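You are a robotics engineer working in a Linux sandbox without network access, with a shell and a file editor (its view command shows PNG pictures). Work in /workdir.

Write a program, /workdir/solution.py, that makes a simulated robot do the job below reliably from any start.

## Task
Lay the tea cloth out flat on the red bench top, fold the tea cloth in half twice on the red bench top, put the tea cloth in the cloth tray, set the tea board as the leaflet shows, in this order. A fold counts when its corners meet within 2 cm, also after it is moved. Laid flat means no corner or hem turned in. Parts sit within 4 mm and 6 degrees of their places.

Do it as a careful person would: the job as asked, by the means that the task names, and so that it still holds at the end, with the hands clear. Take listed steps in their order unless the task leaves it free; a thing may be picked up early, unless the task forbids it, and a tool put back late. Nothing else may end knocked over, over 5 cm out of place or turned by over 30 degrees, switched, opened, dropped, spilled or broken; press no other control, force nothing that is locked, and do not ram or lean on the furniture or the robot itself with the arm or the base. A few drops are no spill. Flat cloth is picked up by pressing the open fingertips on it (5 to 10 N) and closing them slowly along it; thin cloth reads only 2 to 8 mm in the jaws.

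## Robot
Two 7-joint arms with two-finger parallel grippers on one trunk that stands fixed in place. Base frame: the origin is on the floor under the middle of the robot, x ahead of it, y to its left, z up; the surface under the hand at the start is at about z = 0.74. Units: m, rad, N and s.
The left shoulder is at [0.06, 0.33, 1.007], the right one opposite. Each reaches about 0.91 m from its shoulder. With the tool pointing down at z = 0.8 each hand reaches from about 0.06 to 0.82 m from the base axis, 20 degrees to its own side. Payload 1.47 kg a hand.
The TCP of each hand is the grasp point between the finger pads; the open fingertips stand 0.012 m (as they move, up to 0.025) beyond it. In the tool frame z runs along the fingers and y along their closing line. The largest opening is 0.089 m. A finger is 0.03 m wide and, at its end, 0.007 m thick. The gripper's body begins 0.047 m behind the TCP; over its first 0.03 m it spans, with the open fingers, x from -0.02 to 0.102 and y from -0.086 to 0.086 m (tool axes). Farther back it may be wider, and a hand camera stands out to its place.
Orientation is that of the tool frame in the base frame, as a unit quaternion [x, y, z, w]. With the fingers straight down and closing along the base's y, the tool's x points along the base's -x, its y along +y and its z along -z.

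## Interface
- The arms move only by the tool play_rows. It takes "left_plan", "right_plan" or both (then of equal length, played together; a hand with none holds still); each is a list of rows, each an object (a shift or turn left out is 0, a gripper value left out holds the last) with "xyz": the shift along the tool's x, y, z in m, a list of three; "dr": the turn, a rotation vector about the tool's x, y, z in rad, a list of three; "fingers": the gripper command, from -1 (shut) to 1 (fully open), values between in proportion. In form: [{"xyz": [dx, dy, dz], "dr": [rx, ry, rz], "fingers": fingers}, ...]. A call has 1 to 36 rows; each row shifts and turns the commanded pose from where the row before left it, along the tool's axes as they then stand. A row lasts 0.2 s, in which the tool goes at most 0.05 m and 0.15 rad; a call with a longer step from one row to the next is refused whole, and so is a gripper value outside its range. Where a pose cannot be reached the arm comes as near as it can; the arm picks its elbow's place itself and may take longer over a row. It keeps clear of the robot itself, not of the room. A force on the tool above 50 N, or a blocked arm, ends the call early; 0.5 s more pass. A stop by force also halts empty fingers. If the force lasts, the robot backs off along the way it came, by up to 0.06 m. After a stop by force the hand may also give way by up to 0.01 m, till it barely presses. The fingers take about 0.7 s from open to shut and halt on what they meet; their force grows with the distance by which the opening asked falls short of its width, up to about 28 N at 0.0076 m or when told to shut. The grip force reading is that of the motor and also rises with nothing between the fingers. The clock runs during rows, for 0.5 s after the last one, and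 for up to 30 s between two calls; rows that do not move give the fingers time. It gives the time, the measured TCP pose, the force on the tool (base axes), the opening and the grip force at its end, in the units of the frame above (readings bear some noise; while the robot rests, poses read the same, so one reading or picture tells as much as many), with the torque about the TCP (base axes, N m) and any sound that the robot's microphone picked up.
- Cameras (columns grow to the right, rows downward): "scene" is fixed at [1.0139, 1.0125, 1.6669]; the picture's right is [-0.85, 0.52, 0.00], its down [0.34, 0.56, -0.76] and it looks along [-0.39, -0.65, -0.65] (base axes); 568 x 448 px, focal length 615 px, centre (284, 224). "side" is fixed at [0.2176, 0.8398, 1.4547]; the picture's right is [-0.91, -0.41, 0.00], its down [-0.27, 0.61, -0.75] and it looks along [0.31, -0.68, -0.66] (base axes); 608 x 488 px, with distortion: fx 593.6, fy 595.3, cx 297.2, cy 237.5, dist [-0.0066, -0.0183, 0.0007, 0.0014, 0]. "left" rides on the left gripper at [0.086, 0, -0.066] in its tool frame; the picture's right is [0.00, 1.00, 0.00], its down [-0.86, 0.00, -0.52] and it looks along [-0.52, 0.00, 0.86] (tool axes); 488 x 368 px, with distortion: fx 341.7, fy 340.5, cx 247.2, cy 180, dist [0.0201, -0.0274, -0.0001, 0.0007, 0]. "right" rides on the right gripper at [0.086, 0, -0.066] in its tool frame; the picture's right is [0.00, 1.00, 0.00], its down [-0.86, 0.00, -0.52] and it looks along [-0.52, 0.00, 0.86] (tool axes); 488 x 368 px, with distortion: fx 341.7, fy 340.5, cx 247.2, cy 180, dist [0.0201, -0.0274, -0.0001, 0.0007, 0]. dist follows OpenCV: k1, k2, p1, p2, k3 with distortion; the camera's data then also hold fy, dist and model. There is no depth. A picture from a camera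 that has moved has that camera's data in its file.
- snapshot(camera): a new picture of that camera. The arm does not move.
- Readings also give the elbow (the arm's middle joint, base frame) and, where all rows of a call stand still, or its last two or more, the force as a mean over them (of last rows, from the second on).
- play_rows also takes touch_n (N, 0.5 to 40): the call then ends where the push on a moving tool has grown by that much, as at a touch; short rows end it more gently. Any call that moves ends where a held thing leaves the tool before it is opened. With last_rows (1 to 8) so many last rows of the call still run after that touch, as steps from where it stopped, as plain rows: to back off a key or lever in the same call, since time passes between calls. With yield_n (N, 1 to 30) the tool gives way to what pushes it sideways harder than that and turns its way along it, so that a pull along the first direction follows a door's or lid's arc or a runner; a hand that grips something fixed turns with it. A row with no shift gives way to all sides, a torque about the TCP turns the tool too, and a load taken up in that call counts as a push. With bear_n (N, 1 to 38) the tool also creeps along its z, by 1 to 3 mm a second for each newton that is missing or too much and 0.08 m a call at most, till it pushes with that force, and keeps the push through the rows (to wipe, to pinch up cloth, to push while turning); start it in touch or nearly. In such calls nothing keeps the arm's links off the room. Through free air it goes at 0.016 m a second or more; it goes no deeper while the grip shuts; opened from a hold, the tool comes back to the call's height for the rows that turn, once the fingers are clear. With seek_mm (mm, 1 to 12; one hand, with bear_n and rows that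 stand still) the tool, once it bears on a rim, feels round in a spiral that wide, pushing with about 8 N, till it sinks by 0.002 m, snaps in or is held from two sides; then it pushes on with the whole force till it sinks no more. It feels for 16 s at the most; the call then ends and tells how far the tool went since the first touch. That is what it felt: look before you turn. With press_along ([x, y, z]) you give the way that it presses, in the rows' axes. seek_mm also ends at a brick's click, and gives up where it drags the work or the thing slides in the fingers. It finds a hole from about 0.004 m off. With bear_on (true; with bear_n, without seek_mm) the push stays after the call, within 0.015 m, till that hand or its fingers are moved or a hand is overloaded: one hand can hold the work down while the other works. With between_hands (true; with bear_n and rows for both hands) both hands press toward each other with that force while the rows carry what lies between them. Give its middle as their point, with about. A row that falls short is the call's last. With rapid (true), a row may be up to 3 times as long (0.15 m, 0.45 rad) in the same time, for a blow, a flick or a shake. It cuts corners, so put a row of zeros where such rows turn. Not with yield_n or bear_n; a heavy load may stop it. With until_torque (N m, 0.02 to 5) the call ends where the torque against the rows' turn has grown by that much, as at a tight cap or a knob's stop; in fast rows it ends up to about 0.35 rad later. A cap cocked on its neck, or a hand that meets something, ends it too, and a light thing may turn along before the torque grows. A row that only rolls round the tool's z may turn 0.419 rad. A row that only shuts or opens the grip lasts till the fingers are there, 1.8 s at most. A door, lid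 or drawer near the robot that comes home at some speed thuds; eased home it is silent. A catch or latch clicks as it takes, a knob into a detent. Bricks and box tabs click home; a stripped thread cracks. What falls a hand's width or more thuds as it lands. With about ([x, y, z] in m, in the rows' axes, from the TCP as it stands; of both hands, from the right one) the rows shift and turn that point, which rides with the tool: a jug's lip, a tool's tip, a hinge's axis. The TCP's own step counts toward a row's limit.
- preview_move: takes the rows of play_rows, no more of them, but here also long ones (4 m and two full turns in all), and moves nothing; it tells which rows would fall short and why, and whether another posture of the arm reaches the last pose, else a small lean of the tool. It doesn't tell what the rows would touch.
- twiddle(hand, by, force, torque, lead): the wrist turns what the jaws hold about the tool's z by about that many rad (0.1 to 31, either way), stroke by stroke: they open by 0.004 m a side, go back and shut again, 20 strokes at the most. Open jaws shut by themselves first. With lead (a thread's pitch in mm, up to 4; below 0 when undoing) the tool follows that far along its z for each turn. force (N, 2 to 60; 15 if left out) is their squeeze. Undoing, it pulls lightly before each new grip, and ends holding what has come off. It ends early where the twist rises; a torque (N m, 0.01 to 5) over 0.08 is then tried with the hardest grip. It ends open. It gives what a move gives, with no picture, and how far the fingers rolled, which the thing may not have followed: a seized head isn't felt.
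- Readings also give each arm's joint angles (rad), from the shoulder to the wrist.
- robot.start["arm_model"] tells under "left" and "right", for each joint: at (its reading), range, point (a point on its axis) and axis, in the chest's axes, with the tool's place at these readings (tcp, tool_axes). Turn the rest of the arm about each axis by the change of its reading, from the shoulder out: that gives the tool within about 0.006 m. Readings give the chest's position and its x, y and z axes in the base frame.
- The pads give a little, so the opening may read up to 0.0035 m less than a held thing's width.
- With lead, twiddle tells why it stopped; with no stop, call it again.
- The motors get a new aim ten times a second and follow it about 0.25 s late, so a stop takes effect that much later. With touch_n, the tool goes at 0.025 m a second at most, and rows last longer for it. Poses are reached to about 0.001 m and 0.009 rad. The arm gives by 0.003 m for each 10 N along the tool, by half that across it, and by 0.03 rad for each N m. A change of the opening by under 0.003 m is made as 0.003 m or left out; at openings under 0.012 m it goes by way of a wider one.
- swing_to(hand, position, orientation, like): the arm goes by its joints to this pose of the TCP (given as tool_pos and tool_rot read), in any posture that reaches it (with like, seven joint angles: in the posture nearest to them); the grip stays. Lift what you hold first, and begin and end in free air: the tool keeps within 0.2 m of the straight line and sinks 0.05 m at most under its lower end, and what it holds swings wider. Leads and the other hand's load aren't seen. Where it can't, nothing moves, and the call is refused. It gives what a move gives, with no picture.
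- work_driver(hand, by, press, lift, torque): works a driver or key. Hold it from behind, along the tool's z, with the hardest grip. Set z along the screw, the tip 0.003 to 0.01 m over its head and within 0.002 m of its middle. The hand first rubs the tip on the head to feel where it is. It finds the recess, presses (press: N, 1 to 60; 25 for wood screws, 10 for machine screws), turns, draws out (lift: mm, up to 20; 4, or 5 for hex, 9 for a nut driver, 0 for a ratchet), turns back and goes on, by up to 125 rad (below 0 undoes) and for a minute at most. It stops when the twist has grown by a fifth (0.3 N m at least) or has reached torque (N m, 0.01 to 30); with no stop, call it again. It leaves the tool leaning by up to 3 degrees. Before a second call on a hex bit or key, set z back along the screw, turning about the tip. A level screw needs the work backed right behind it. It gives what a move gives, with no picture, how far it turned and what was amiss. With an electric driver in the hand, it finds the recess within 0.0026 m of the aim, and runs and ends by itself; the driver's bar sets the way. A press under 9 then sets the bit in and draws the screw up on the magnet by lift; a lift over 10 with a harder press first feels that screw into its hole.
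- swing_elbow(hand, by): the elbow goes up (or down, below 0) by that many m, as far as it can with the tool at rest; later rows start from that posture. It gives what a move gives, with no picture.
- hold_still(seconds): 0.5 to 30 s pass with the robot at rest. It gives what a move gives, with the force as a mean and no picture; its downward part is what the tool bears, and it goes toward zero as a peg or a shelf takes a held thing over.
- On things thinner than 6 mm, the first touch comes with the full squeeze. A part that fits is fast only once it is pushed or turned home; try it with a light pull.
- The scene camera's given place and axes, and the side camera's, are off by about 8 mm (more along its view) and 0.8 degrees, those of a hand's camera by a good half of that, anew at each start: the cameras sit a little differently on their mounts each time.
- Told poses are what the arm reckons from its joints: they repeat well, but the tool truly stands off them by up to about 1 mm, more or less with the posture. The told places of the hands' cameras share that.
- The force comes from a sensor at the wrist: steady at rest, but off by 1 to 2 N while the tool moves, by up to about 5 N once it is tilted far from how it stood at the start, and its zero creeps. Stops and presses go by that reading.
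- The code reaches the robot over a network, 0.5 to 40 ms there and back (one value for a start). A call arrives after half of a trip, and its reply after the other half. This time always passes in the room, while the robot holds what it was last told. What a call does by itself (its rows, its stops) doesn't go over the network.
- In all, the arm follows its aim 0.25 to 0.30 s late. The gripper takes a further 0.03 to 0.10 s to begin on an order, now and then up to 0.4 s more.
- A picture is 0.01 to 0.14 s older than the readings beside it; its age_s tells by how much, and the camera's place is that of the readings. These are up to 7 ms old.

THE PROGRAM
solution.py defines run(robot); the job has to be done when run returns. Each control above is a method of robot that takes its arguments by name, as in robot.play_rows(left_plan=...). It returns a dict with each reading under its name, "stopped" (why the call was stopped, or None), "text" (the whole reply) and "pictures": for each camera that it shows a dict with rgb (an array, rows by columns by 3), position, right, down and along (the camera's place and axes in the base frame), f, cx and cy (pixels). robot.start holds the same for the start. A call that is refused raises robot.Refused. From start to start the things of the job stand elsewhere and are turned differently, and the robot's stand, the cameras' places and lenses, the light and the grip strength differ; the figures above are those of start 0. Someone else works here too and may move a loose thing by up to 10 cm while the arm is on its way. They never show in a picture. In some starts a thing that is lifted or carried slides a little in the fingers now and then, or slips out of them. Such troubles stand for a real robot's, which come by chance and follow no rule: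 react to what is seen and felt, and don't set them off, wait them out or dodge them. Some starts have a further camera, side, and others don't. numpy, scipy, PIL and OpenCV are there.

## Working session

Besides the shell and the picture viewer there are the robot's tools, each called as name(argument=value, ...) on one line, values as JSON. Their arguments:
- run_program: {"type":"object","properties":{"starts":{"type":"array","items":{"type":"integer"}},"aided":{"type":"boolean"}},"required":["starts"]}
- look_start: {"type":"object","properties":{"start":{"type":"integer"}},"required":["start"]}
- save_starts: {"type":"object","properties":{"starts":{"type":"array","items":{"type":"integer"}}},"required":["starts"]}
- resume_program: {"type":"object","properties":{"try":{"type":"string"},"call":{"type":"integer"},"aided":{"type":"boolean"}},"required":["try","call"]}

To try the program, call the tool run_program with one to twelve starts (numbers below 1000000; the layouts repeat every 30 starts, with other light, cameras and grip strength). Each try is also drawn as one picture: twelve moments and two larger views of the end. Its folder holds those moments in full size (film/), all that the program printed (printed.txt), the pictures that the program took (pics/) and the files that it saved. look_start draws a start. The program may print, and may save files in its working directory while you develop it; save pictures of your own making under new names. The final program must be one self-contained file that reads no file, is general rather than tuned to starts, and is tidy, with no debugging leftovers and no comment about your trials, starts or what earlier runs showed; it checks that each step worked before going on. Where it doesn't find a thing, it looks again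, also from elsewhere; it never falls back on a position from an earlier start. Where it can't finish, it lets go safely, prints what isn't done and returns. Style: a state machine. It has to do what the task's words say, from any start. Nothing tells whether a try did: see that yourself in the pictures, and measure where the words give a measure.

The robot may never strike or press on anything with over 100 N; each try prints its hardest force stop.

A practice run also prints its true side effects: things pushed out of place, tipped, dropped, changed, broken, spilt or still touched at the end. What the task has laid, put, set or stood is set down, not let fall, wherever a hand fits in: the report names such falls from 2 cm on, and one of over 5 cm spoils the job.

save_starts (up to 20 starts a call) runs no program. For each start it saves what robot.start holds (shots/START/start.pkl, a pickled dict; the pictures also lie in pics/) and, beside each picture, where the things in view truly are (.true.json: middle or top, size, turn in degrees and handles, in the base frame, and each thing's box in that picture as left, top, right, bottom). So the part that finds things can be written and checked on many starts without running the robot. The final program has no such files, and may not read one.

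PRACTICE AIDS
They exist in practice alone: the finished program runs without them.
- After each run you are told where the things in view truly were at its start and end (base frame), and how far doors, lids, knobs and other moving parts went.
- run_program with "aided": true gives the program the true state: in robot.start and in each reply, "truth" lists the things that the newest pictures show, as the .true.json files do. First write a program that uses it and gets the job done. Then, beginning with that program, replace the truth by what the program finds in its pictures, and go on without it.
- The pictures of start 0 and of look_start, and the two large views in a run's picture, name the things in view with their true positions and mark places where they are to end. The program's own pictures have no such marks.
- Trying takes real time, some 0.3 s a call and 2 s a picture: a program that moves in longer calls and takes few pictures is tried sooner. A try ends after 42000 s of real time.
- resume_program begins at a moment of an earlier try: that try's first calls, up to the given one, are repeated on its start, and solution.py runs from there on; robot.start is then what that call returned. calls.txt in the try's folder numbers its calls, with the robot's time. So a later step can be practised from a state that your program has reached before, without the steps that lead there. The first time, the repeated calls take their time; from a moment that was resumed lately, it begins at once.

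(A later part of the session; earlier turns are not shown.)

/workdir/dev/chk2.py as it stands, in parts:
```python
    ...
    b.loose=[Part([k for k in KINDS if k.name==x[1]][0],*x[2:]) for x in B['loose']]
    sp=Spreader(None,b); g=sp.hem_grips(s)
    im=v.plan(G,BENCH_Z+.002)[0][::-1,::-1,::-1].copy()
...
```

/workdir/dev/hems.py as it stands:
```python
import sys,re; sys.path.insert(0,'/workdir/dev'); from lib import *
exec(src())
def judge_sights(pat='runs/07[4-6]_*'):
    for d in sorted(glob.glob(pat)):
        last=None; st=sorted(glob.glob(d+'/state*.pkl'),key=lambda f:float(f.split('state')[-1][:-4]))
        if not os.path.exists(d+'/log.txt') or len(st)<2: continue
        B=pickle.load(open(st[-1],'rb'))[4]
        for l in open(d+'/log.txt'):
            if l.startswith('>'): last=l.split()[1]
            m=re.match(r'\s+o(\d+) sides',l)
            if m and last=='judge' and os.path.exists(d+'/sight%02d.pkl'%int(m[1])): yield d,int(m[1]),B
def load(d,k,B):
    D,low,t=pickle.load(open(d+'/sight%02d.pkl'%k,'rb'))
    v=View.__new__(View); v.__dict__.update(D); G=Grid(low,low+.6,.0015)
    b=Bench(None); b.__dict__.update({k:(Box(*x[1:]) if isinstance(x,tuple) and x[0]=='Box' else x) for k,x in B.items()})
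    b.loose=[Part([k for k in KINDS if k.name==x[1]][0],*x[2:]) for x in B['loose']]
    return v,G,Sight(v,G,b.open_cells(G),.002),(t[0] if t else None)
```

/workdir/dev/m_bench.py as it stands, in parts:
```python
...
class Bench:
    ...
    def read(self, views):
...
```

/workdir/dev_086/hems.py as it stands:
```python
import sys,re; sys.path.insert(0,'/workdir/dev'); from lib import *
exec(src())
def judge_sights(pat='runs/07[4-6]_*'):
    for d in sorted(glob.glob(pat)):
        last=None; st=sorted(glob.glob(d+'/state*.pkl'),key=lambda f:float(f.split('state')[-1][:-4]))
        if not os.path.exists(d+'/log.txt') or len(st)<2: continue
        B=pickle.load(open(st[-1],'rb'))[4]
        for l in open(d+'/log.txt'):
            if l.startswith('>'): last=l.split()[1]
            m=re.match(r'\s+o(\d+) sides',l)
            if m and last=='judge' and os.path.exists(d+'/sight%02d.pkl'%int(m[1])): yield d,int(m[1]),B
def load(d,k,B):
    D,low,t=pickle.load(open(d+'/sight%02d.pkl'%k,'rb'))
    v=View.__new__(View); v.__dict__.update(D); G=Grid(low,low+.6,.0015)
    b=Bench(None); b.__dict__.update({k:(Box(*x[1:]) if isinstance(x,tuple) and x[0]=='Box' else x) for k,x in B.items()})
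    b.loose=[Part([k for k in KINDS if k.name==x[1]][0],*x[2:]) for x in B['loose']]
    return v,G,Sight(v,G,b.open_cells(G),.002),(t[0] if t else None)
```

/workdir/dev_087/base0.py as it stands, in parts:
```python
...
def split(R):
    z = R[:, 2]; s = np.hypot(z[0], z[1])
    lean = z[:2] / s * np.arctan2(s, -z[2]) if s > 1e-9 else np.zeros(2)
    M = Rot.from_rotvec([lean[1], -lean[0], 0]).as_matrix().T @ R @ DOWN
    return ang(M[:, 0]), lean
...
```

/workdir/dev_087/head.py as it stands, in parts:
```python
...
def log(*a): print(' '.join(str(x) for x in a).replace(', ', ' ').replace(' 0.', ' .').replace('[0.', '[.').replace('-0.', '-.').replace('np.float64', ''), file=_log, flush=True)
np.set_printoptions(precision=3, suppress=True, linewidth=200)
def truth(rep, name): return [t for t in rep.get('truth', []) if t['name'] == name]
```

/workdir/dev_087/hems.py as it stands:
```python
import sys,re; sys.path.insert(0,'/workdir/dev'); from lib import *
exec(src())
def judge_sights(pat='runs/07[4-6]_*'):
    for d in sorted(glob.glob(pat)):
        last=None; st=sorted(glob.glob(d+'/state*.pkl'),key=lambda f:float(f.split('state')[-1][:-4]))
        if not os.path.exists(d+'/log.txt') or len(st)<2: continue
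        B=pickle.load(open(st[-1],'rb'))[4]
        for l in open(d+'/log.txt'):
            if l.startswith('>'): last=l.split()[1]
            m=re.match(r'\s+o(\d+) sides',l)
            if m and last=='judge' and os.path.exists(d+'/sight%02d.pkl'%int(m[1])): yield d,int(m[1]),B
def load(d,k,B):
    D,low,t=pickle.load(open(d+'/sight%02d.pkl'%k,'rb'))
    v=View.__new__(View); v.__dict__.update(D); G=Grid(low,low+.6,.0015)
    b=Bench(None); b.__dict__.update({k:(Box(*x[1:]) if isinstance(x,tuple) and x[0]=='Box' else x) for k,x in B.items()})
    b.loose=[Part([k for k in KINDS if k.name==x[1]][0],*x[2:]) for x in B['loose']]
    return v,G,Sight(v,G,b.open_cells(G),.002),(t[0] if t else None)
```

View /workdir/view/a.png

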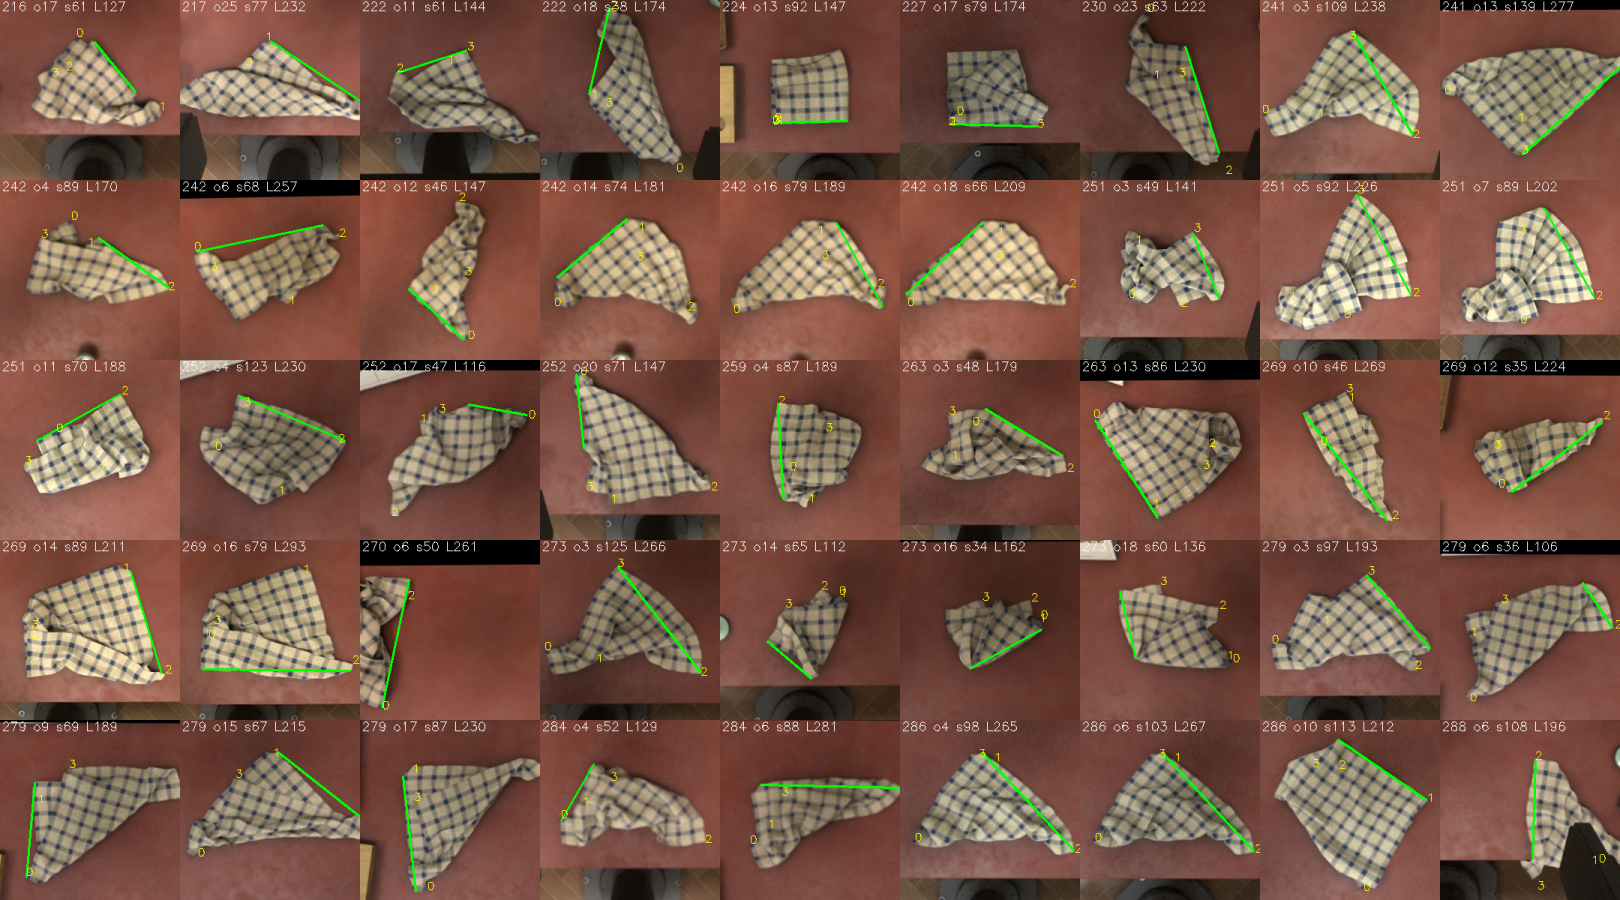

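```bash
cd /workdir; sed -i 's/    sp=Spreader(None,b)/    b.seated={}; sp=Spreader(None,b)/' dev/chk2.py; python3 dev/chk2.py
```

```text
(no output)
```

View /workdir/view/a.png

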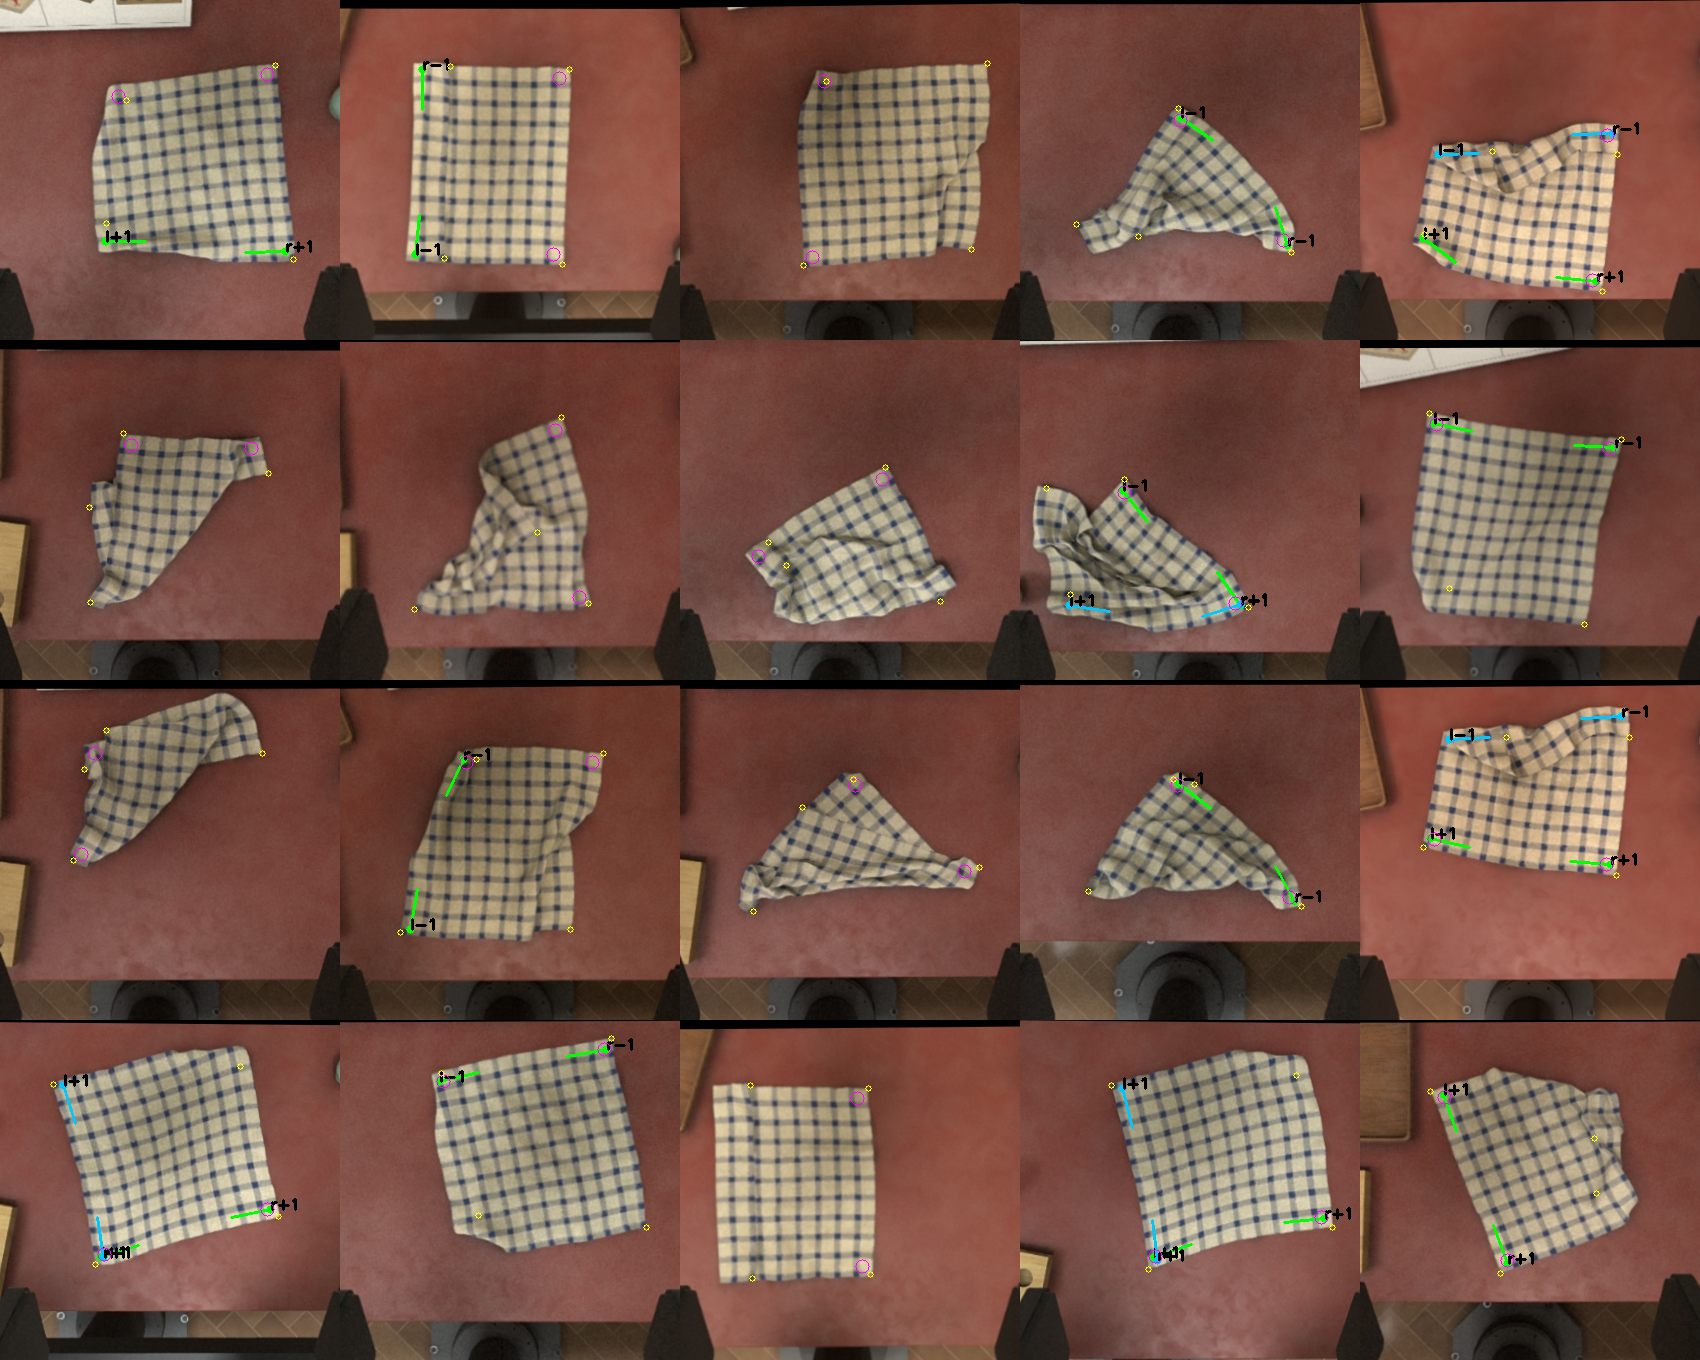

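```bash
cd /workdir; python3 - <<'Q'
import glob,re
for d in sorted(glob.glob('runs/0[789]*')):
    try: L=open(d+'/log.txt').read().split('\n')
    except: continue
    st=None
    for i,l in enumerate(L):
        if l.startswith('>'): st=l.split()[1]
        if ' sides ' in l and i+1<len(L) and 'max2d' in L[i+1] and st in('fold','judge_tray'):
            m=re.search(r'(o\d+) sides (\[.*?\]) area +([\d.]+) cuts (\[.*?\]) dent (\d+)',l)
            print(d[5:],st[:6],m[1],m[2],m[3],m[4],m[5],L[i+1].strip()[:100])
Q
```

```text
075_start180 fold o10 [157 147 144 148] .259 [10  1  2  7] 1 max2d 22 max3d 22 [[4 4 3] [-3 0 5] [-6 -11 7] [6 7 2]] top .76
075_start181 fold o14 [160 147 146 148] .262 [6 3 0 7] 1 max2d 21 max3d 24 [[-8 -3 8] [6 5 2] [8 7 1] [-6 -9 12]] top .76
075_start182 fold o12 [149 144 145 149] .252 [3 1 3 7] 2 max2d 13 max3d 14 [[2 3 1] [-2 -8 9] [-3 1 8] [2 5 2]] top .763
075_start185 fold o19 [150 148 145 145] .253 [7 3 3 3] 1 max2d 25 max3d 25 [[3 9 1] [1 6 4] [-2 1 4] [-3 -15 5]] top .764
075_start195 fold o14 [156 146 146 151] .261 [4 2 0 9] 2 max2d 13 max3d 14 [[4 1 3] [-3 4 1] [-6 -6 6] [6 0 1]] top .764
076_start217 fold o13 [144 147 148 150] .254 [4 2 2 2] 1 max2d 12 max3d 12 [[-1 -4 5] [1 7 3] [-1 3 5] [0 -5 3]] top .764
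076_start217 judge_ o15 [151 108 149 132] .211 [12  3  3  2] 11 max2d 13 max3d 13 [[6 0 9] [-4 -2 6] [-7 0 7] [6 3 7]] top .781
076_start220 fold o12 [155 147 144 147] .258 [9 3 2 5] 2 max2d 15 max3d 22 [[4 6 1] [3 5 4] [-4 -3 15] [-4 -7 17]] top .761
076_start220 judge_ o14 [149 148 149 139] .248 [3 2 4 9] 3 max2d 14 max3d 20 [[2 3 6] [3 3 9] [1 0 23] [-8 -5 22]] top .772
076_start223 fold o11 [145 149 147 145] .251 [2 3 4 2] 1 max2d 20 max3d 20 [[-1 4 8] [-1 -13 5] [2 7 2] [-2 4 7]] top .761
076_start223 fold o25 [144 148 148 145] .250 [1 2 3 1] 1 max2d 11 max3d 15 [[-1 4 3] [-2 2 4] [2 3 8] [2 -8 12]] top .763
076_start224 fold o11 [149 154 146 146] .259 [2 3 4 3] 1 max2d 8 max3d 11 [[-3 3 9] [-1 -5 9] [4 -1 1] [-1 2 1]] top .758
076_start224 judge_ o15 [ 96 160 114 147] .189 [ 2  0 12 19] 11 max2d 9 max3d 12 [[-4 3 14] [-3 -5 14] [5 -1 6] [0 3 6]] top .787
077_start224 judge_ o3 [145 166 151 143] .267 [2 4 0 2] 3 max2d 15 max3d 16 [[-3 6 16] [3 -8 13] [1 -2 6] [-1 4 7]] top .769
079_start224 judge_ o2 [149 168 148 147] .272 [ 6 10  2  2] 2 max2d 15 max3d 17 [[-1 6 15] [-3 -6 13] [1 -8 6] [3 7 6]] top .764
080_start223 judge_ o2 [156 143 146 142] .253 [7 2 5 2] 4 max2d 19 max3d 20 [[4 6 14] [-3 -12 11] [-2 -1 6] [2 6 12]] top .764
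081_start224 judge_ o2 [162 152 144 146] .265 [ 7  5  4 -1] 2 max2d 27 max3d 28 [[-8 0 15] [-4 -13 12] [11 10 6] [0 4 6]] top .769
082_start223 judge_ o2 [153 148 145 146] .256 [5 3 3 6] 2 max2d 23 max3d 23 [[2 4 14] [-8 -14 11] [1 3 6] [3 6 12]] top .767
083_start241 fold o21 [154 153 144 148] .260 [8 4 0 6] 1 max2d 15 max3d 22 [[-3 -9 18] [-1 2 16] [2 1 5] [2 5 1]] top .758
083_start241 judge_ o23 [153 149 150 146] .261 [3 4 2 6] 2 max2d 10 max3d 17 [[1 -5 22] [1 2 20] [2 5 10] [-4 -1 6]] top .762
083_start250 fold o13 [146 142 149 160] .259 [7 4 2 7] 4 max2d 4 max3d 7 [[0 -1 2] [-2 1 4] [-1 2 6] [2 -2 1]] top .761
083_start250 judge_ o15 [146 156 150 159] .273 [4 5 2 5] 1 max2d 23 max3d 23 [[4 0 6] [-9 3 6] [-6 5 8] [12 -7 6]] top .767
083_start251 fold o18 [150 147 144 145] .251 [7 1 1 1] 1 max2d 39 max3d 39 [[-7 10 6] [19 -19 4] [-11 -3 4] [-3 12 1]] top .758
083_start251 judge_ o20 [148 143 144 149] .248 [3 1 5 3] 2 max2d 43 max3d 43 [[15 3 6] [6 2 8] [7 4 22] [-26 -9 6]] top .762
083_start255 fold o12 [152 149 147 151] .262 [3 1 2 5] 2 max2d 12 max3d 19 [[2 -4 1] [1 -3 3] [-1 8 14] [-3 -2 19]] top .762
083_start255 judge_ o14 [157 148 149 145] .262 [5 0 4 2] 3 max2d 19 max3d 24 [[-3 -6 7] [-1 -2 9] [4 12 21] [-1 -3 25]] top .766
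083_start261 fold o9 [148 149 146 149] .256 [7 2 1 5] 1 max2d 14 max3d 15 [[0 -5 4] [0 9 8] [-2 -2 11] [3 -2 1]] top .765
083_start261 judge_ o11 [147 153 148 150] .262 [4 4 1 2] 2 max2d 17 max3d 18 [[3 -1 9] [-7 1 13] [-4 5 12] [9 -4 6]] top .767
087_start273 fold o12 [149 151 144 150] .258 [7 2 3 3] 1 max2d 12 max3d 13 [[1 3 1] [3 0 3] [-1 5 4] [-3 -7 8]] top .761
087_start276 fold o11 [145 150 147 146] .253 [6 2 3 1] 2 max2d 9 max3d 10 [[-2 -2 4] [1 6 4] [0 -3 7] [0 -1 1]] top .764
087_start276 judge_ o13 [147 150 141 148] .252 [4 3 3 1] 3 max2d 12 max3d 12 [[6 -2 8] [1 2 9] [-3 -5 11] [-4 4 6]] top .77
087_start278 fold o10 [148 153 149 150] .262 [3 4 4 1] 1 max2d 10 max3d 10 [[-2 -1 1] [-1 -2 3] [1 6 7] [0 -4 10]] top .76
087_start283 fold o10 [145 156 147 152] .263 [8 4 4 2] 2 max2d 19 max3d 19 [[-3 -8 3] [3 10 1] [0 4 10] [-1 -7 1]] top .759
087_start283 judge_ o12 [155 149 153 145] .265 [3 2 2 6] 1 max2d 22 max3d 24 [[0 -4 6] [2 8 6] [5 8 14] [-7 -11 6]] top .766
087_start284 fold o17 [145 153 148 148] .258 [6 4 1 3] 2 max2d 15 max3d 15 [[1 8 11] [-1 0 8] [2 0 1] [-1 -7 13]] top .762
087_start284 judge_ o19 [146 161 145 148] .263 [ 5  4 -3  3] 3 max2d 32 max3d 35 [[-1 11 16] [0 8 13] [-1 2 6] [4 -21 28]] top .772
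087_start287 fold o11 [147 151 147 148] .257 [9 1 1 3] 2 max2d 11 max3d 11 [[-1 -4 3] [0 7 2] [-2 -2 7] [2 -3 1]] top .764
087_start287 judge_ o13 [155 155 150 157] .278 [3 3 3 2] 12 max2d 38 max3d 41 [[7 -2 6] [11 -1 7] [8 -1 9] [-27 3 21]] top .765
087_start288 fold o21 [156 151 147 150] .266 [ 2  5  0 11] 1 max2d 31 max3d 31 [[-10 -2 10] [18 -11 1] [2 8 2] [-9 4 4]] top .76
087_start288 judge_ o23 [159 151 149 150] .271 [5 1 1 7] 2 max2d 22 max3d 22 [[-2 6 12] [-11 2 6] [9 -9 7] [4 2 7]] top .764
087_start290 fold o12 [146 147 149 150] .255 [6 5 2 5] 1 max2d 8 max3d 9 [[0 0 3] [1 5 4] [-1 -3 7] [0 -1 1]] top .766
087_start290 judge_ o14 [139 149 149 146] .249 [3 2 2 4] 3 max2d 11 max3d 12 [[5 3 6] [-5 0 9] [4 -7 11] [-3 2 6]] top .775
088_start255 fold o5 [149 154 148 151] .264 [3 2 2 6] 2 max2d 17 max3d 22 [[2 -6 1] [0 -5 3] [0 11 15] [-2 -1 19]] top .762
088_start255 judge_ o7 [162 146 152 147] .269 [5 1 4 4] 3 max2d 27 max3d 30 [[-4 -11 6] [-1 -5 9] [6 14 19] [0 1 24]] top .764
089_start287 judge_ o7 [152 153 152 145] .262 [ 5  2  5 13] 3 max2d 8 max3d 24 [[-1 1 14] [3 -1 6] [-2 3 29] [2 -4 11]] top .769
091_start287 judge_ o8 [151 151 152 154] .268 [3 4 6 8] 5 max2d 22 max3d 23 [[-4 -1 10] [3 -7 6] [-2 14 15] [2 -5 9]] top .768
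092_start287 judge_ o8 [150 152 150 151] .264 [ 5  1  4 14] 3 max2d 18 max3d 18 [[-4 -1 7] [4 -8 6] [1 11 6] [-1 -3 6]] top .77
093_start287 judge_ o5 [145 156 155 138] .255 [4 3 3 5] 5 max2d 20 max3d 23 [[-2 5 15] [3 1 6] [1 7 17] [-2 -13 6]] top .77
095_start287 judge_ o9 [151 157 140 143] .255 [15  1  3  3] 8 max2d 29 max3d 30 [[2 -5 11] [-2 8 12] [4 12 11] [-4 -16 16]] top .772
096_start287 judge_ o8 [152 160 150 145] .267 [13 -2  2  1] 2 max2d 18 max3d 19 [[3 -3 20] [-3 8 21] [-1 6 22] [0 -10 27]] top .767
097_start287 judge_ o8 [147 159 149 146] .263 [ 7 -1  4  2] 3 max2d 16 max3d 16 [[3 -4 18] [-3 8 18] [-2 4 21] [1 -8 22]] top .768
098_start287 judge_ o7 [145 136 155 150] .249 [7 6 2 5] 4 max2d 19 max3d 19 [[5 3 8] [-8 2 6] [-7 -2 8] [10 -4 7]] top .772
099_start287 judge_ o7 [149 157 148 148] .263 [11  2  4  2] 3 max2d 17 max3d 17 [[3 -3 8] [-2 8 6] [1 5 12] [-2 -9 7]] top .766
```

```bash
cd /workdir/dev; cat m_bench.py
```

```text
# A kind of part: the radius and height of its rim, its full height, the width at which it is gripped
# and the fingertips' height there, and its looks (size, green, blue, hollowness) with their leeway.
Kind = namedtuple("Kind", "name count radius rim height width grip looks leeway")
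POT = Kind("pot", 1, 0.029, 0.062, 0.062, 0.058, 0.035, (1.02, 0.69, 0.0, 0.65), (0.03, 0.05, 0.05, 0.25))
STRAINER = Kind("strainer", 1, 0.029, 0.045, 0.045, 0.058, 0.037, (1.015, 0.49, 0.11, 0.13), (0.03, 0.04, 0.05, 0.15))
LID = Kind("lid", 1, 0.0255, 0.009, 0.03, 0.017, 0.019, (1.02, 0.65, 0.02, -0.09), (0.03, 0.04, 0.05, 0.08))
CADDY = Kind("caddy", 1, 0.022, 0.064, 0.064, 0.044, 0.036, (0.98, 0.0, -0.3, -0.1), (0.03, 0.12, 0.1, 0.1))
CUP = Kind("cup", 4, 0.022, 0.038, 0.038, 0.044, 0.018, (1.035, 0.7, 0.0, 0.45), (0.03, 0.05, 0.05, 0.18))
KINDS = (POT, STRAINER, LID, CADDY, CUP)

BOARD_SIZE, BOARD_TOP = np.array([0.252, 0.148]), 0.022
TRAY_SIZE, TRAY_TOP = np.array([0.21, 0.21]), 0.022
LEAFLET_SIZE, LEAFLET_TOP = np.array([0.42, 0.193]), 0.27
RECESSES = np.array([  # x and y on the board, and radius
    [-0.048, 0.038, 0.0247], [0.048, 0.038, 0.0228],
    [-0.096, -0.038, 0.0137], [-0.032, -0.038, 0.0137], [0.032, -0.038, 0.0137], [0.096, -0.038, 0.0137]])
MAP = Grid([0.1, -0.9], [1.0, 1.1], 0.005)
FAN = np.array([heading(angle) for angle in np.arange(0, 2 * PI, PI / 16)])


class Part:
    """A part, its place, the level on which it stands, and how doubtful its sighting was."""

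    def __init__(self, kind, at, base=0.0, doubt=0.0):
        self.kind, self.at, self.base, self.doubt = kind, at, base, doubt


class Box(namedtuple("Box", "centre yaw size")):
    """A rectangular thing on the bench."""

    def place(self, local):
        return self.centre + turned(local, self.yaw)

    def distance(self, points):
        """How far points are outside it; below 0 within."""
        beyond = abs(turned(points - self.centre, -self.yaw)) - self.size / 2
        return norm(np.maximum(beyond, 0)) + np.minimum(beyond.max(-1), 0)


def find_box(layer, size, least):
    """The rectangle that best covers a marked patch of the map, or None."""
    half = int(norm(size) / 2 / MAP.cell) + 5
    cells = MAP.cell * np.moveaxis(np.mgrid[-half:half + 1, -half:half + 1], 0, -1)
    best, found = least, None
    for yaw in np.radians(np.arange(-135, 45 if size[0] != size[1] else -45, 2)):
        distance = Box(np.zeros(2), yaw, size).distance(cells)
        inside = np.clip(0.5 - distance / MAP.cell, 0, 1)
        around = (1 - inside) * (distance < 0.02)
        score = cv2.filter2D(layer.astype(np.float32), -1, inside / inside.sum() - 0.5 * around / around.sum())
        if score.max() > best:
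            best, found = score.max(), Box(MAP.low + MAP.cell * np.array(np.unravel_index(score.argmax(), score.shape)), yaw, size)
    return found


def colour_maps(views):
    """For each cell of the map, how many views show it, show bare bench, the board's and the tray's wood."""
    maps = np.zeros((4,) + MAP.shape)
    for view in views:
        green, blue, _ = np.moveaxis(view.tints(), -1, 0)
        yellow = green - blue
        bare = (abs(yellow) < 0.2) & (green > -0.2) & (green < 0.28)
        board = (yellow > 0.48) & (blue < -0.14) & (green > 0.24) & (green < 0.45)
        tray = (yellow > 0.22) & (yellow < 0.48) & (green > 0.08) & (green < 0.3)
        for layer, mask, height in zip(maps, (np.ones_like(bare), bare, board, tray), (0, 0, BOARD_TOP, 0.012)):
            image, shown = view.plan(MAP, BENCH_Z + height, mask.astype(np.float32))
            layer += image * shown
    return maps[0], maps[1], maps[2] / np.maximum(maps[0], 1), maps[3] / np.maximum(maps[0], 1)


def fit_circle(grid, image, shown, centre, radius, reaches):
    """Fits a circle to the places where an image falls off outward. Also returns the share that fits."""
    for far in reaches:
        offsets = np.linspace(-far, far, 25) * grid.cell
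        ways = FAN[grid.sample(shown.astype(np.float32), centre + (radius + 3 * grid.cell) * FAN) > 0.99]
        if len(ways) < 12:
            return centre, radius, 0.0
        profiles = grid.sample(image, centre + (radius + offsets[:, None]) * ways[:, None])
        points = centre + (radius + falls(profiles, offsets))[:, None] * ways
        fit = optimize.least_squares(lambda x: (norm(points - x[:2]) - x[2]) / grid.cell, np.r_[centre, radius],
                                     loss="cauchy", f_scale=0.4, x_scale=grid.cell)
        centre, radius = fit.x[:2], fit.x[2]
    return centre, radius, (abs(fit.fun) < 0.7).sum() / len(FAN)


def find_parts(view, base=0.0):
    """The parts that stand upright at a level in a picture, known by their rims."""
    level = BENCH_Z + base + 0.04
    depth = view.eye[2] - level
    corners = view.ground(np.array([[0, 0], [0, 1], [1, 0], [1, 1]]) * view.rgb.shape[1::-1], level)[:, :2]
    grid = Grid(np.maximum(corners.min(0), view.eye[:2] - 1.3 * depth), np.minimum(corners.max(0), view.eye[:2] + 1.3 * depth),
                max(depth / view.K[0, 0], 0.0008))
    image, shown = view.plan(grid, level, view.tints())
    green, blue, light = np.moveaxis(image, -1, 0)
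    pale = light + (green - blue) / 3 - blue
    edge = pale if base == 0 else abs(green + blue) + 0.6 * pale if base < 0.06 else 2 * (green - blue) + 0.3 * light
    glare = (view.plan(grid, level)[0][..., 0] > 245).astype(np.float32)
    slope = np.array(np.gradient(cv2.GaussianBlur(edge, (0, 0), 1.0))) * ndimage.binary_erosion(shown, iterations=3)
    slope = (slope / (np.hypot(*slope) + 0.03)).astype(np.float32)
    radii = np.array([kind.radius * depth / (depth + 0.04 - kind.rim) for kind in KINDS])
    guesses = np.outer(radii, 1.02 + np.array([-0.006, 0, 0.006]) / depth).ravel()
    scores = []
    for radius in guesses / grid.cell:
        steps = np.mgrid[-int(radius) - 4:int(radius) + 5, -int(radius) - 4:int(radius) + 5]
        ring = np.exp(-(np.hypot(*steps) - radius) ** 2 / 2)
        scores.append(-sum(cv2.filter2D(slope[k], -1, ring * steps[k] / radius / ring.sum()) for k in (0, 1)))
    best = np.max(scores, axis=0)
    parts = []
    for cell in np.argwhere((best == ndimage.maximum_filter(best, int(2 * radii.min() / grid.cell))) & (best > 0.33)):
        guess = guesses[np.argmax([score[tuple(cell)] for score in scores])]
        centre, radius, share = fit_circle(grid, edge, shown, grid.low + grid.cell * cell, guess, (3.5, 2.5))

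        def band(layer, inner, outer):
            return np.median(grid.sample(layer, centre + radius * np.linspace(inner, outer, 4)[:, None, None] * FAN))

        looks = band(green, 0.6, 0.9), band(blue, 0.6, 0.9), band(pale, 0.88, 0.95) - band(pale, 0.6, 0.75)
        if band(glare, 0, 0.9) > 0.5 and base < 0.06 and abs(radius / radii[KINDS.index(CADDY)] - 1) < 0.05:
            looks = CADDY.looks[1:]
        odds = [norm((np.r_[radius / size, looks] - kind.looks) / kind.leeway) for kind, size in zip(KINDS, radii)]
        if share > 0.6 and min(odds) < 4.5:
            kind = KINDS[np.argmin(odds)]
            at = view.ground(view.project(np.r_[centre, level]), BENCH_Z + base + kind.rim)[:2]
            parts.append(Part(kind, at, base, min(odds) + 8 * (1 - share) + 2 * norm(at - view.eye[:2]) / depth))
    return parts


def board_edges():
    """Points along the edges of the board, and the way outward at each."""
    normals = np.repeat([[1, 0], [-1, 0], [0, 1], [0, -1]], 20, axis=0)
    along = np.tile(np.linspace(-0.9, 0.9, 20), 4)[:, None] * abs(normals[:, ::-1])
    return (normals + along) * BOARD_SIZE / 2, normals


def fit_board(views, board, mount, calibrate):
    """Fits the board to its edges in pictures from above; to calibrate, also the camera's seat on its mount."""
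    points, normals = board_edges()
    level = BENCH_Z + BOARD_TOP
    spread = np.r_[0.004, 0.004, 0.008, 0.008, 0.008, 0.008] * calibrate
    state = np.r_[np.zeros(6), board.centre, board.yaw, 0]
    for far in (0.018, 0.006, 0.004):
        offsets, found = np.linspace(-far, far, 41), []
        for view in views:
            view.seat(mount + state[:6] * spread)
            lines = state[6:8] + turned(points[:, None] + offsets[:, None] * normals[:, None], state[8])
            pixels = view.project(np.dstack([lines, np.full(lines.shape[:2], level)])).astype(np.float32)
            image = cv2.GaussianBlur(view.rgb[..., 1].astype(np.float32), (0, 0), 0.7)
            shown = cv2.remap(view.clear, pixels, None, cv2.INTER_NEAREST).all(1)
            edges = points + falls(cv2.remap(image, pixels, None, cv2.INTER_CUBIC), offsets)[:, None] * normals
            found.append((view, view.project(np.c_[state[6:8] + turned(edges, state[8]), np.full(len(edges), level)]), shown))

        def misfit(x):
            return np.concatenate([
                (((turned(view.seat(mount + x[:6] * spread).ground(pixels, level)[:, :2] - x[6:8], -x[8]) - points) * normals).sum(1)
                 - x[9])[shown] for view, pixels, shown in found])

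        state = optimize.least_squares(lambda x: np.r_[misfit(x) / 0.0004, x[:6], x[9] / 0.0005], state, loss="cauchy",
                                       x_scale=np.r_[np.ones(6), 0.003, 0.003, 0.01, 0.001]).x
    if (abs(misfit(state)) < 0.0008).sum() < 40 * len(views):
        raise Trouble("the board's edges are not where they were expected")
    return Box(state[6:8], state[8], BOARD_SIZE), mount + state[:6] * spread


def recess_darkness(view, board):
    """How much darker the picture is within the recesses than around them."""
    rings = board.place(RECESSES[:, None, None, :2] + (RECESSES[:, 2, None] + [-0.003, 0.004])[..., None, None] * FAN)
    light = lookup(view.tints()[..., 2], view.project(np.concatenate([rings, np.full(rings.shape[:-1] + (1,), BENCH_Z + BOARD_TOP)], -1)))
    return np.median(light[:, 1] - light[:, 0], axis=1)


class Bench:
    """What is known of the bench top and the things on it."""

    def __init__(self, arms):
        self.arms = arms
        self.board = self.tray = self.leaflet = self.zone = self.heap = None
        self.loose, self.seated = [], {}
        self.surveys = 0

    def survey(self):
        """Looks over the whole bench with both hands' cameras; if parts are missing, once more from other places."""
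        arms, views = self.arms, []
        for _ in range(2):
            aside = np.array([(0, 0), (0.05, 0.07), (-0.02, 0.12)][self.surveys % 3])
            self.surveys += 1
            for ys, xs in (((0.32, -0.3), (0.36, 0.53, 0.7)), ((0.64, 0.02), (0.7, 0.53, 0.36))):
                for x in xs:
                    arms.move({hand: view_pose(above(aside + [x, y], 0), 0.5, PI, hand=hand) for hand, y in zip(HANDS, ys)}, width=OPEN)
                    views += [arms.view(hand) for hand in HANDS]
            if self.outline(views)[1][0] < -0.58:
                for x in (0.38, 0.66):
                    arms.move({"right": view_pose(above([x, -0.56], 0), 0.5, PI, hand="right")})
                    views.append(arms.view("right"))
            self.read(views)
            arms.rest["right"] = pose_at("right", [0.49, max(self.ends[0] - 0.04, -0.55), 1.08], PI)
            arms.park(HANDS)
            dbg(log, "survey", len(self.loose), len(self.seated))
            if len(self.loose) + len(self.seated) >= len(SEATS):
                return

    def outline(self, views):
        """The bench's near edge, and its ends."""
        bare = largest(ndimage.binary_opening(colour_maps(views)[1] > 0.6, iterations=2))
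        rows, columns = np.flatnonzero(bare.sum(1) > 60), np.flatnonzero(bare.sum(0) > 25)
        if not len(rows) or not len(columns):
            raise Trouble("the bench is not in view")
        return MAP.low[0] + MAP.cell * rows[0], MAP.low[1] + MAP.cell * columns[[0, -1]]

    def read(self, views):
        cells = MAP.points()
        seen, bare, board, tray = colour_maps(views)
        self.near, self.ends = self.outline(views)
        self.top = (cells[..., 0] >= self.near) & (cells[..., 1] >= self.ends[0]) & (cells[..., 1] <= self.ends[1])
        taken = self.top & (bare < 0.6)
        found = find_box(board * self.top, BOARD_SIZE, 0.25), find_box(tray * self.top, TRAY_SIZE, 0.25) or self.tray
        if None in found:
            raise Trouble("the board or the tray is not in view")
        self.take_board(found[0])
        self.tray = found[1]
        taken &= (self.board.distance(cells) > 0.012) & (self.tray.distance(cells) > 0.012)
        self.leaflet = find_box(taken * np.where(seen > 0, 1.0, 0.5), LEAFLET_SIZE, 0.35) or Box(np.array([2.0, 0]), 0, LEAFLET_SIZE)
        taken &= self.leaflet.distance(cells) > 0.012
        self.loose = []
        for part in sorted((part for view in views for part in find_parts(view)), key=lambda part: part.doubt):
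            if (part.doubt < 7 and self.near - 0.02 < part.at[0] < 0.87
                    and self.leaflet.distance(part.at) > 0 and self.board.distance(part.at) > 0
                    and all(norm(part.at - other.at) > 0.035 for other in self.loose)
                    and sum(other.kind is part.kind for other in self.loose) < part.kind.count):
                self.loose.append(part)
                taken &= norm(cells - part.at) > part.kind.radius + 0.008
        self.clutter = ndimage.binary_opening(taken & (seen > 0), iterations=2)
        self.heap = largest(self.clutter & (cells[..., 0] < 0.86))

    def heap_middle(self):
        """The middle of the largest thing that is none of those known, or None."""
        return MAP.points()[self.heap].mean(0) if self.heap.sum() * MAP.cell ** 2 > 0.004 else None

    def open_cells(self, grid, parts=True):
        """The cells of the bench top on which nothing known stands."""
        cells = grid.points()
        free = self.inset(cells) > 0.004
        for box in (self.board, self.tray, self.leaflet):
            free &= box.distance(cells) > 0.008
        for part in self.loose if parts else ():
            free &= norm(cells - part.at) > part.kind.radius + 0.012
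        return free

    def choose_zone(self):
        """Picks the work place for the cloth, and the place of its first fold."""
        cells, free = MAP.points(), self.open_cells(MAP, False)
        costs = 8 * np.maximum(0.2 - MAP.cell * ndimage.distance_transform_cdt(free, "chessboard"), 0)
        costs += 3 * np.maximum(0.24 - self.leaflet.distance(cells), 0) + norm((cells - [0.48, 0]) * [0.6, 1])
        costs += 3 * np.maximum(cells[..., 1] - 0.08, 0)
        for hand in HANDS:
            costs += 4 * np.maximum(reach(hand, cells + [0.15, SIDE[hand] * 0.06]) - 0.71, 0)
        for part in self.loose:
            costs += 0.03 * (abs(cells - part.at).max(-1) < 0.25)
        self.zone = cells[np.unravel_index(np.argmin(costs), costs.shape)]
        ahead = ~free & (abs(cells[..., 1] - self.zone[1]) < 0.16) & (cells[..., 0] > self.zone[0])
        self.far = cells[ahead][:, 0].min(initial=1.0)
        self.fold = np.array([max(self.near + 0.16, min(self.far - 0.2, 0.47)), self.zone[1]])
        self.track = self.tow_track(self.fold + [-0.129, 0.074], 0, 1)

    def out_of_way(self, points):
        """How far points are from where the cloth and the hands need room."""
        heap = self.zone if self.heap_middle() is None else self.heap_middle()
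        boxes = (Box(self.zone, 0, np.array([0.49, 0.53])), Box(self.fold - [0.035, 0.25], 0, np.array([0.24, 0.2])),
                 Box((heap + self.zone) / 2, angle_of(heap - self.zone), np.array([norm(heap - self.zone), 0.28])))
        return np.min([box.distance(points) for box in boxes] + [self.off_track(points)], axis=0)

    def off_track(self, points):
        """How far parts at these points are from the way of the folded cloth to the tray."""
        places, yaws = self.track
        middles = np.vstack([places + far * np.c_[np.cos(yaws), np.sin(yaws)] for far in (0.04, 0.11)])
        return spatial.KDTree(middles[self.tray.distance(middles) > -0.02]).query(points)[0] - 0.135

    def tow_track(self, tail, yaw, heed):
        """A smooth way along which the folded cloth can be drawn into the tray: places of its trailing edge, and headings.
        The more heed it takes of the parts, the further it goes round them."""
        share = np.linspace(0, 1, 36)[:, None]
        weights = np.hstack([(1 - share) ** 3, 3 * share * (1 - share) ** 2, 3 * share ** 2 * (1 - share), share ** 3])
        outline = np.array([(x, y) for x in (0, 0.05, 0.1, 0.15) for y in (-0.075, 0, 0.075)])
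        options = []
        for side, askew, first, last in product(range(4), (-0.12, 0, 0.12), *[(0.04, 0.07, 0.1, 0.14, 0.2, 0.28, 0.38)] * 2):
            inward = heading(self.tray.yaw + side * PI / 2 + askew)
            end = self.tray.centre - (0.063 - 0.05 * abs(askew)) * inward
            places = weights @ np.array([tail, tail + first * heading(yaw), end - last * inward, end])
            steps = np.gradient(places, axis=0)
            yaws = np.unwrap(np.r_[yaw, np.arctan2(steps[1:, 1], steps[1:, 0])])
            ways = np.c_[np.cos(yaws), np.sin(yaws)]
            cloth = places[:, None] + outline[:, :1] * ways[:, None] + outline[:, 1:] * ways[:, None, ::-1] * [-1, 1]
            lengths, bends = norm(np.diff(places, axis=0)), abs(np.diff(yaws))
            options.append((lengths.sum() + 0.1 * bends.sum() + 2 * np.maximum(bends - lengths / 0.11, 0).sum() + 1.5 * abs(askew)
                            + 0.5 * (yaws[np.argmax(self.tray.distance(cloth).min(1) < 0)] - yaws[-1] + askew) ** 2
                            + 30 * max(0.012 - self.board.distance(cloth).min(), 0) + 40 * max(0.03 - self.leaflet.distance(cloth).min(), 0)
                            + 30 * max(-self.inset(cloth).min() - 0.01, 0) + heed * sum(max(0.055 - norm(cloth - part.at).min(), 0) for part in self.loose)
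                            + 8 * max(abs(reach("left", places + 0.11 * ways) - 0.5).max() - 0.22, 0), places, yaws))
        return min(options, key=lambda option: option[0])[1:]

    def find_tray(self):
        self.arms.move({"left": view_pose(above(self.tray.centre - [0.03, 0], 0), 0.45, PI, hand="left")}, width=OPEN)
        tray = find_box(colour_maps([self.arms.view("left")])[3] * self.top, TRAY_SIZE, 0.25)
        if tray is None:
            raise Trouble("the tray is not where it was")
        self.tray = tray

    def surroundings(self, points, skip=()):
        """The level distance from points to each thing on the bench, and the things' heights."""
        parts = [part for part in self.loose + list(self.seated.values()) if part not in skip]
        discs = [[*part.at, part.kind.radius, part.base + part.kind.rim + 0.008 * (part.kind is LID)] for part in parts]
        discs += [[*part.at, LID.width / 2, part.base + LID.height] for part in parts if part.kind is LID]
        discs += [[*cell, 0.014, 0.06 if cell[0] < 0.85 else 0.15] for cell in MAP.points()[::4, ::4][self.clutter[::4, ::4]]]
        discs = np.array(discs + [[2, 0, 0, 0]])
        points = np.asarray(points)[..., :2]
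        boxes = [(self.board, BOARD_TOP), (self.tray, TRAY_TOP)] + [
            (self.leaflet._replace(size=LEAFLET_SIZE * [1, 1 - low]), LEAFLET_TOP * (low + 0.25)) for low in (0, 0.25, 0.5, 0.75)]
        distances = np.concatenate([norm(points[..., None, :] - discs[:, :2]) - discs[:, 2],
                                    np.stack([box.distance(points) for box, _ in boxes], -1)], -1)
        return distances, np.r_[discs[:, 3], [height for _, height in boxes]]

    def gaps(self, poses, width, skip=()):
        """The room that a hand has at each pose."""
        shape = hand_shape(width)
        centres = placed(poses, shape)
        distances, heights = self.surroundings(centres, skip)
        return (np.hypot(np.maximum(distances, 0), np.maximum(centres[..., 2:] - BENCH_Z - heights, 0)).min(-1) - shape[:, 3]).min(-1)

    def inset(self, points):
        """How far points are within the edges of the bench top."""
        return np.minimum(points[..., 0] - self.near, np.minimum(points[..., 1] - self.ends[0], self.ends[1] - points[..., 1]))

    def take_board(self, box):
        """Keeps a newly seen place of the board, the same way round as before."""
        flip = self.board is not None and np.cos(box.yaw - self.board.yaw) < 0
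        self.board = box._replace(yaw=wrap(box.yaw + PI * flip))
        for seat, part in self.seated.items():
            part.at = self.place_of(seat)

    def place_of(self, seat):
        return self.board.place(RECESSES[seat.recess, :2])

    def board_pose(self, height, turn=0.0, tilt=0.28):
        """A pose with the left camera over the board, so that it sees none of its sides."""
        yaw = easy_yaw("left", self.board.centre) + turn
        pose = np.r_[0, 0, 0, yaw, -tilt * heading(yaw)]
        pose[:3] = above(self.board.centre - 0.05 * heading(yaw), BOARD_TOP + height) - rotation(pose) @ CAMERA_AT
        return pose

    def calibrate(self):
        """Finds how the left camera sits on its mount, and which way round the board lies."""
        arms, views = self.arms, []
        for height, turn, tilt in ((0.4, 0, 0.3), (0.4, 1.5, 0.4), (0.22, 1.5, 0.2), (0.22, 0, 0.2), (0.22, -1.5, 0.2), (0.4, -1.5, 0.4)):
            arms.move({"left": self.board_pose(height, turn, tilt)}, width=OPEN)
            views.append(arms.view("left"))
        arms.park(["left"])
        board, arms.mounts["left"] = fit_board(views, self.board, np.zeros(6), True)
        self.board = max((board, board._replace(yaw=wrap(board.yaw + PI))), key=lambda box: recess_darkness(views[0], box).sum())
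```

```bash
cd /workdir; ls runs | tail -16; cat dev/e33.py dev/e34.py | cut -c1-220 | head -70; cat runs/088_start255/log.txt | cut -c1-200
```

```text
087_start286
087_start287
087_start288
087_start290
088_start255
089_start287
090_start287
091_start287
092_start287
093_start287
094_start287
095_start287
096_start287
097_start287
098_start287
099_start287
STOP_AT, RESUME, CAP, CORNER_SHOTS, RESUMED_STOP = (), {}, 1150, False, ('survey', 'take_up', 'judge')
def stow_depth(d): return (0.077, 0.065, 0.058)[variant() % 3]
STOP_AT, RESUME, CAP, CORNER_SHOTS, RESUMED_STOP = (), {}, 1150, False, ('survey', 'take_up', 'judge')
V = variant()
def tow_sides(b): return [max(range(4), key=lambda k: heading(b.tray.yaw + k * PI / 2)[1])] if V in (0,) else range(4)
def stow_profile(to_go, h, l):
    top = (0.05, 0.07, 0.06)[V % 3]
    return np.interp(to_go, [0, 0.03, 0.08, 0.2, 0.28], [0.016, (0.026, 0.04, 0.055)[V % 3], top, top, 0.02]), l
def stow_moves(self, poses, to_go):
    a = self.arms; i = 1
    for mark in (0.2, 0.14, 0.09, 0.05, 0):
        j = np.argmax(to_go <= mark + 1e-6)
        if j < i: continue
        a.move({'left': poses[i:j + 1]}, step=0.02); i = j + 1
        right_shot(a, a.tip('left')[:2] - [0.02, 0.02], 'to go %.2f lean %.2f' % (to_go[j], norm(poses[j][4:])), 1.9, 0.42)
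    a.park(['right'])
clock 01:58:02
restored /workdir/runs/083_start255/state662.7.pkl 662.7
> judge call 340 t 662.7 wall 813
  o1 sides [293 295 295 295] area 1.009 cuts [3 4 5 7] dent 2 true (1.0 array([296 297 296 294]) array([417 418]))
> fold call 344 t 672.3 wall 821
   held | l [.397 .164 .749] w0.0024 | r [ .382 -.11   .748] w0.0024 
  o2 sides [148 301 151 293] area .515 cuts [3 5 8 3] dent 13 true (0.51 array([296   2 295   2]) array([296 295]))
loose [[ .284 -.119]
 [ .281  .18 ]] off [[-1.508 -6.715]
 [-5.    -2.06 ]]
   ridge | l [ .393 -.032  .764] w0.0024 
raised max2d 297 max3d 297 [[-12 148 1] [-14 147 2] [11 -148 2] [14 -148 1]] top .827
   side | r [ .369 -.091  .762] w0.0028 
  o4 sides [149 268 146 294] area .473 cuts [ 3 20  9  3] dent 19 true (0.47 array([269   2 268   9]) array([269 268]))
loose [[ .298 -.108]
 [ .287  .166]] off [[ 13.08   11.419]
 [  6.409 -14.021]]
chord .066 depth .013 length .274
held max2d 14 max3d 33 [[1 -1 1] [-1 0 3] [3 7 30] [-2 -6 33]] top .79
  o5 sides [149 154 148 151] area .264 cuts [3 2 2 6] dent 2 true (0.27 array([19  3 20 13]) array([22 17]))
      max2d 17 max3d 22 [[2 -6 1] [0 -5 3] [0 11 15] [-2 -1 19]] top .762
> stow call 387 t 754.1 wall 1121
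  o6 sides [149 154 148 151] area .265 cuts [3 4 1 6] dent 2 true (0.27 array([19  3 20 13]) array([22 17]))
      max2d 17 max3d 22 [[2 -6 1] [0 -5 3] [0 11 15] [-2 -1 19]] top .762
   shut | l [.395 .115 .742] w0.0076 
   edge | l [.392 .116 .765] w0.0076 
stow yaw -1.51 turn -.15 lean [-.1    .009] trail [-.996  .087]
   in tray | l [.554 .546 .754] w0.0072 
> judge_tray call 404 t 788.7 wall 1250
  o7 sides [162 146 152 147] area .269 cuts [5 1 4 4] dent 3 true (0.27 array([22  7 23 15]) array([30 16]))
      max2d 27 max3d 30 [[-4 -11 6] [-1 -5 9] [6 14 19] [0 1 24]] top .764
straighten left [-1.328 -.178  .651] [.42  .58  1.081]
> survey call 409 t 797.3 wall 1256
```

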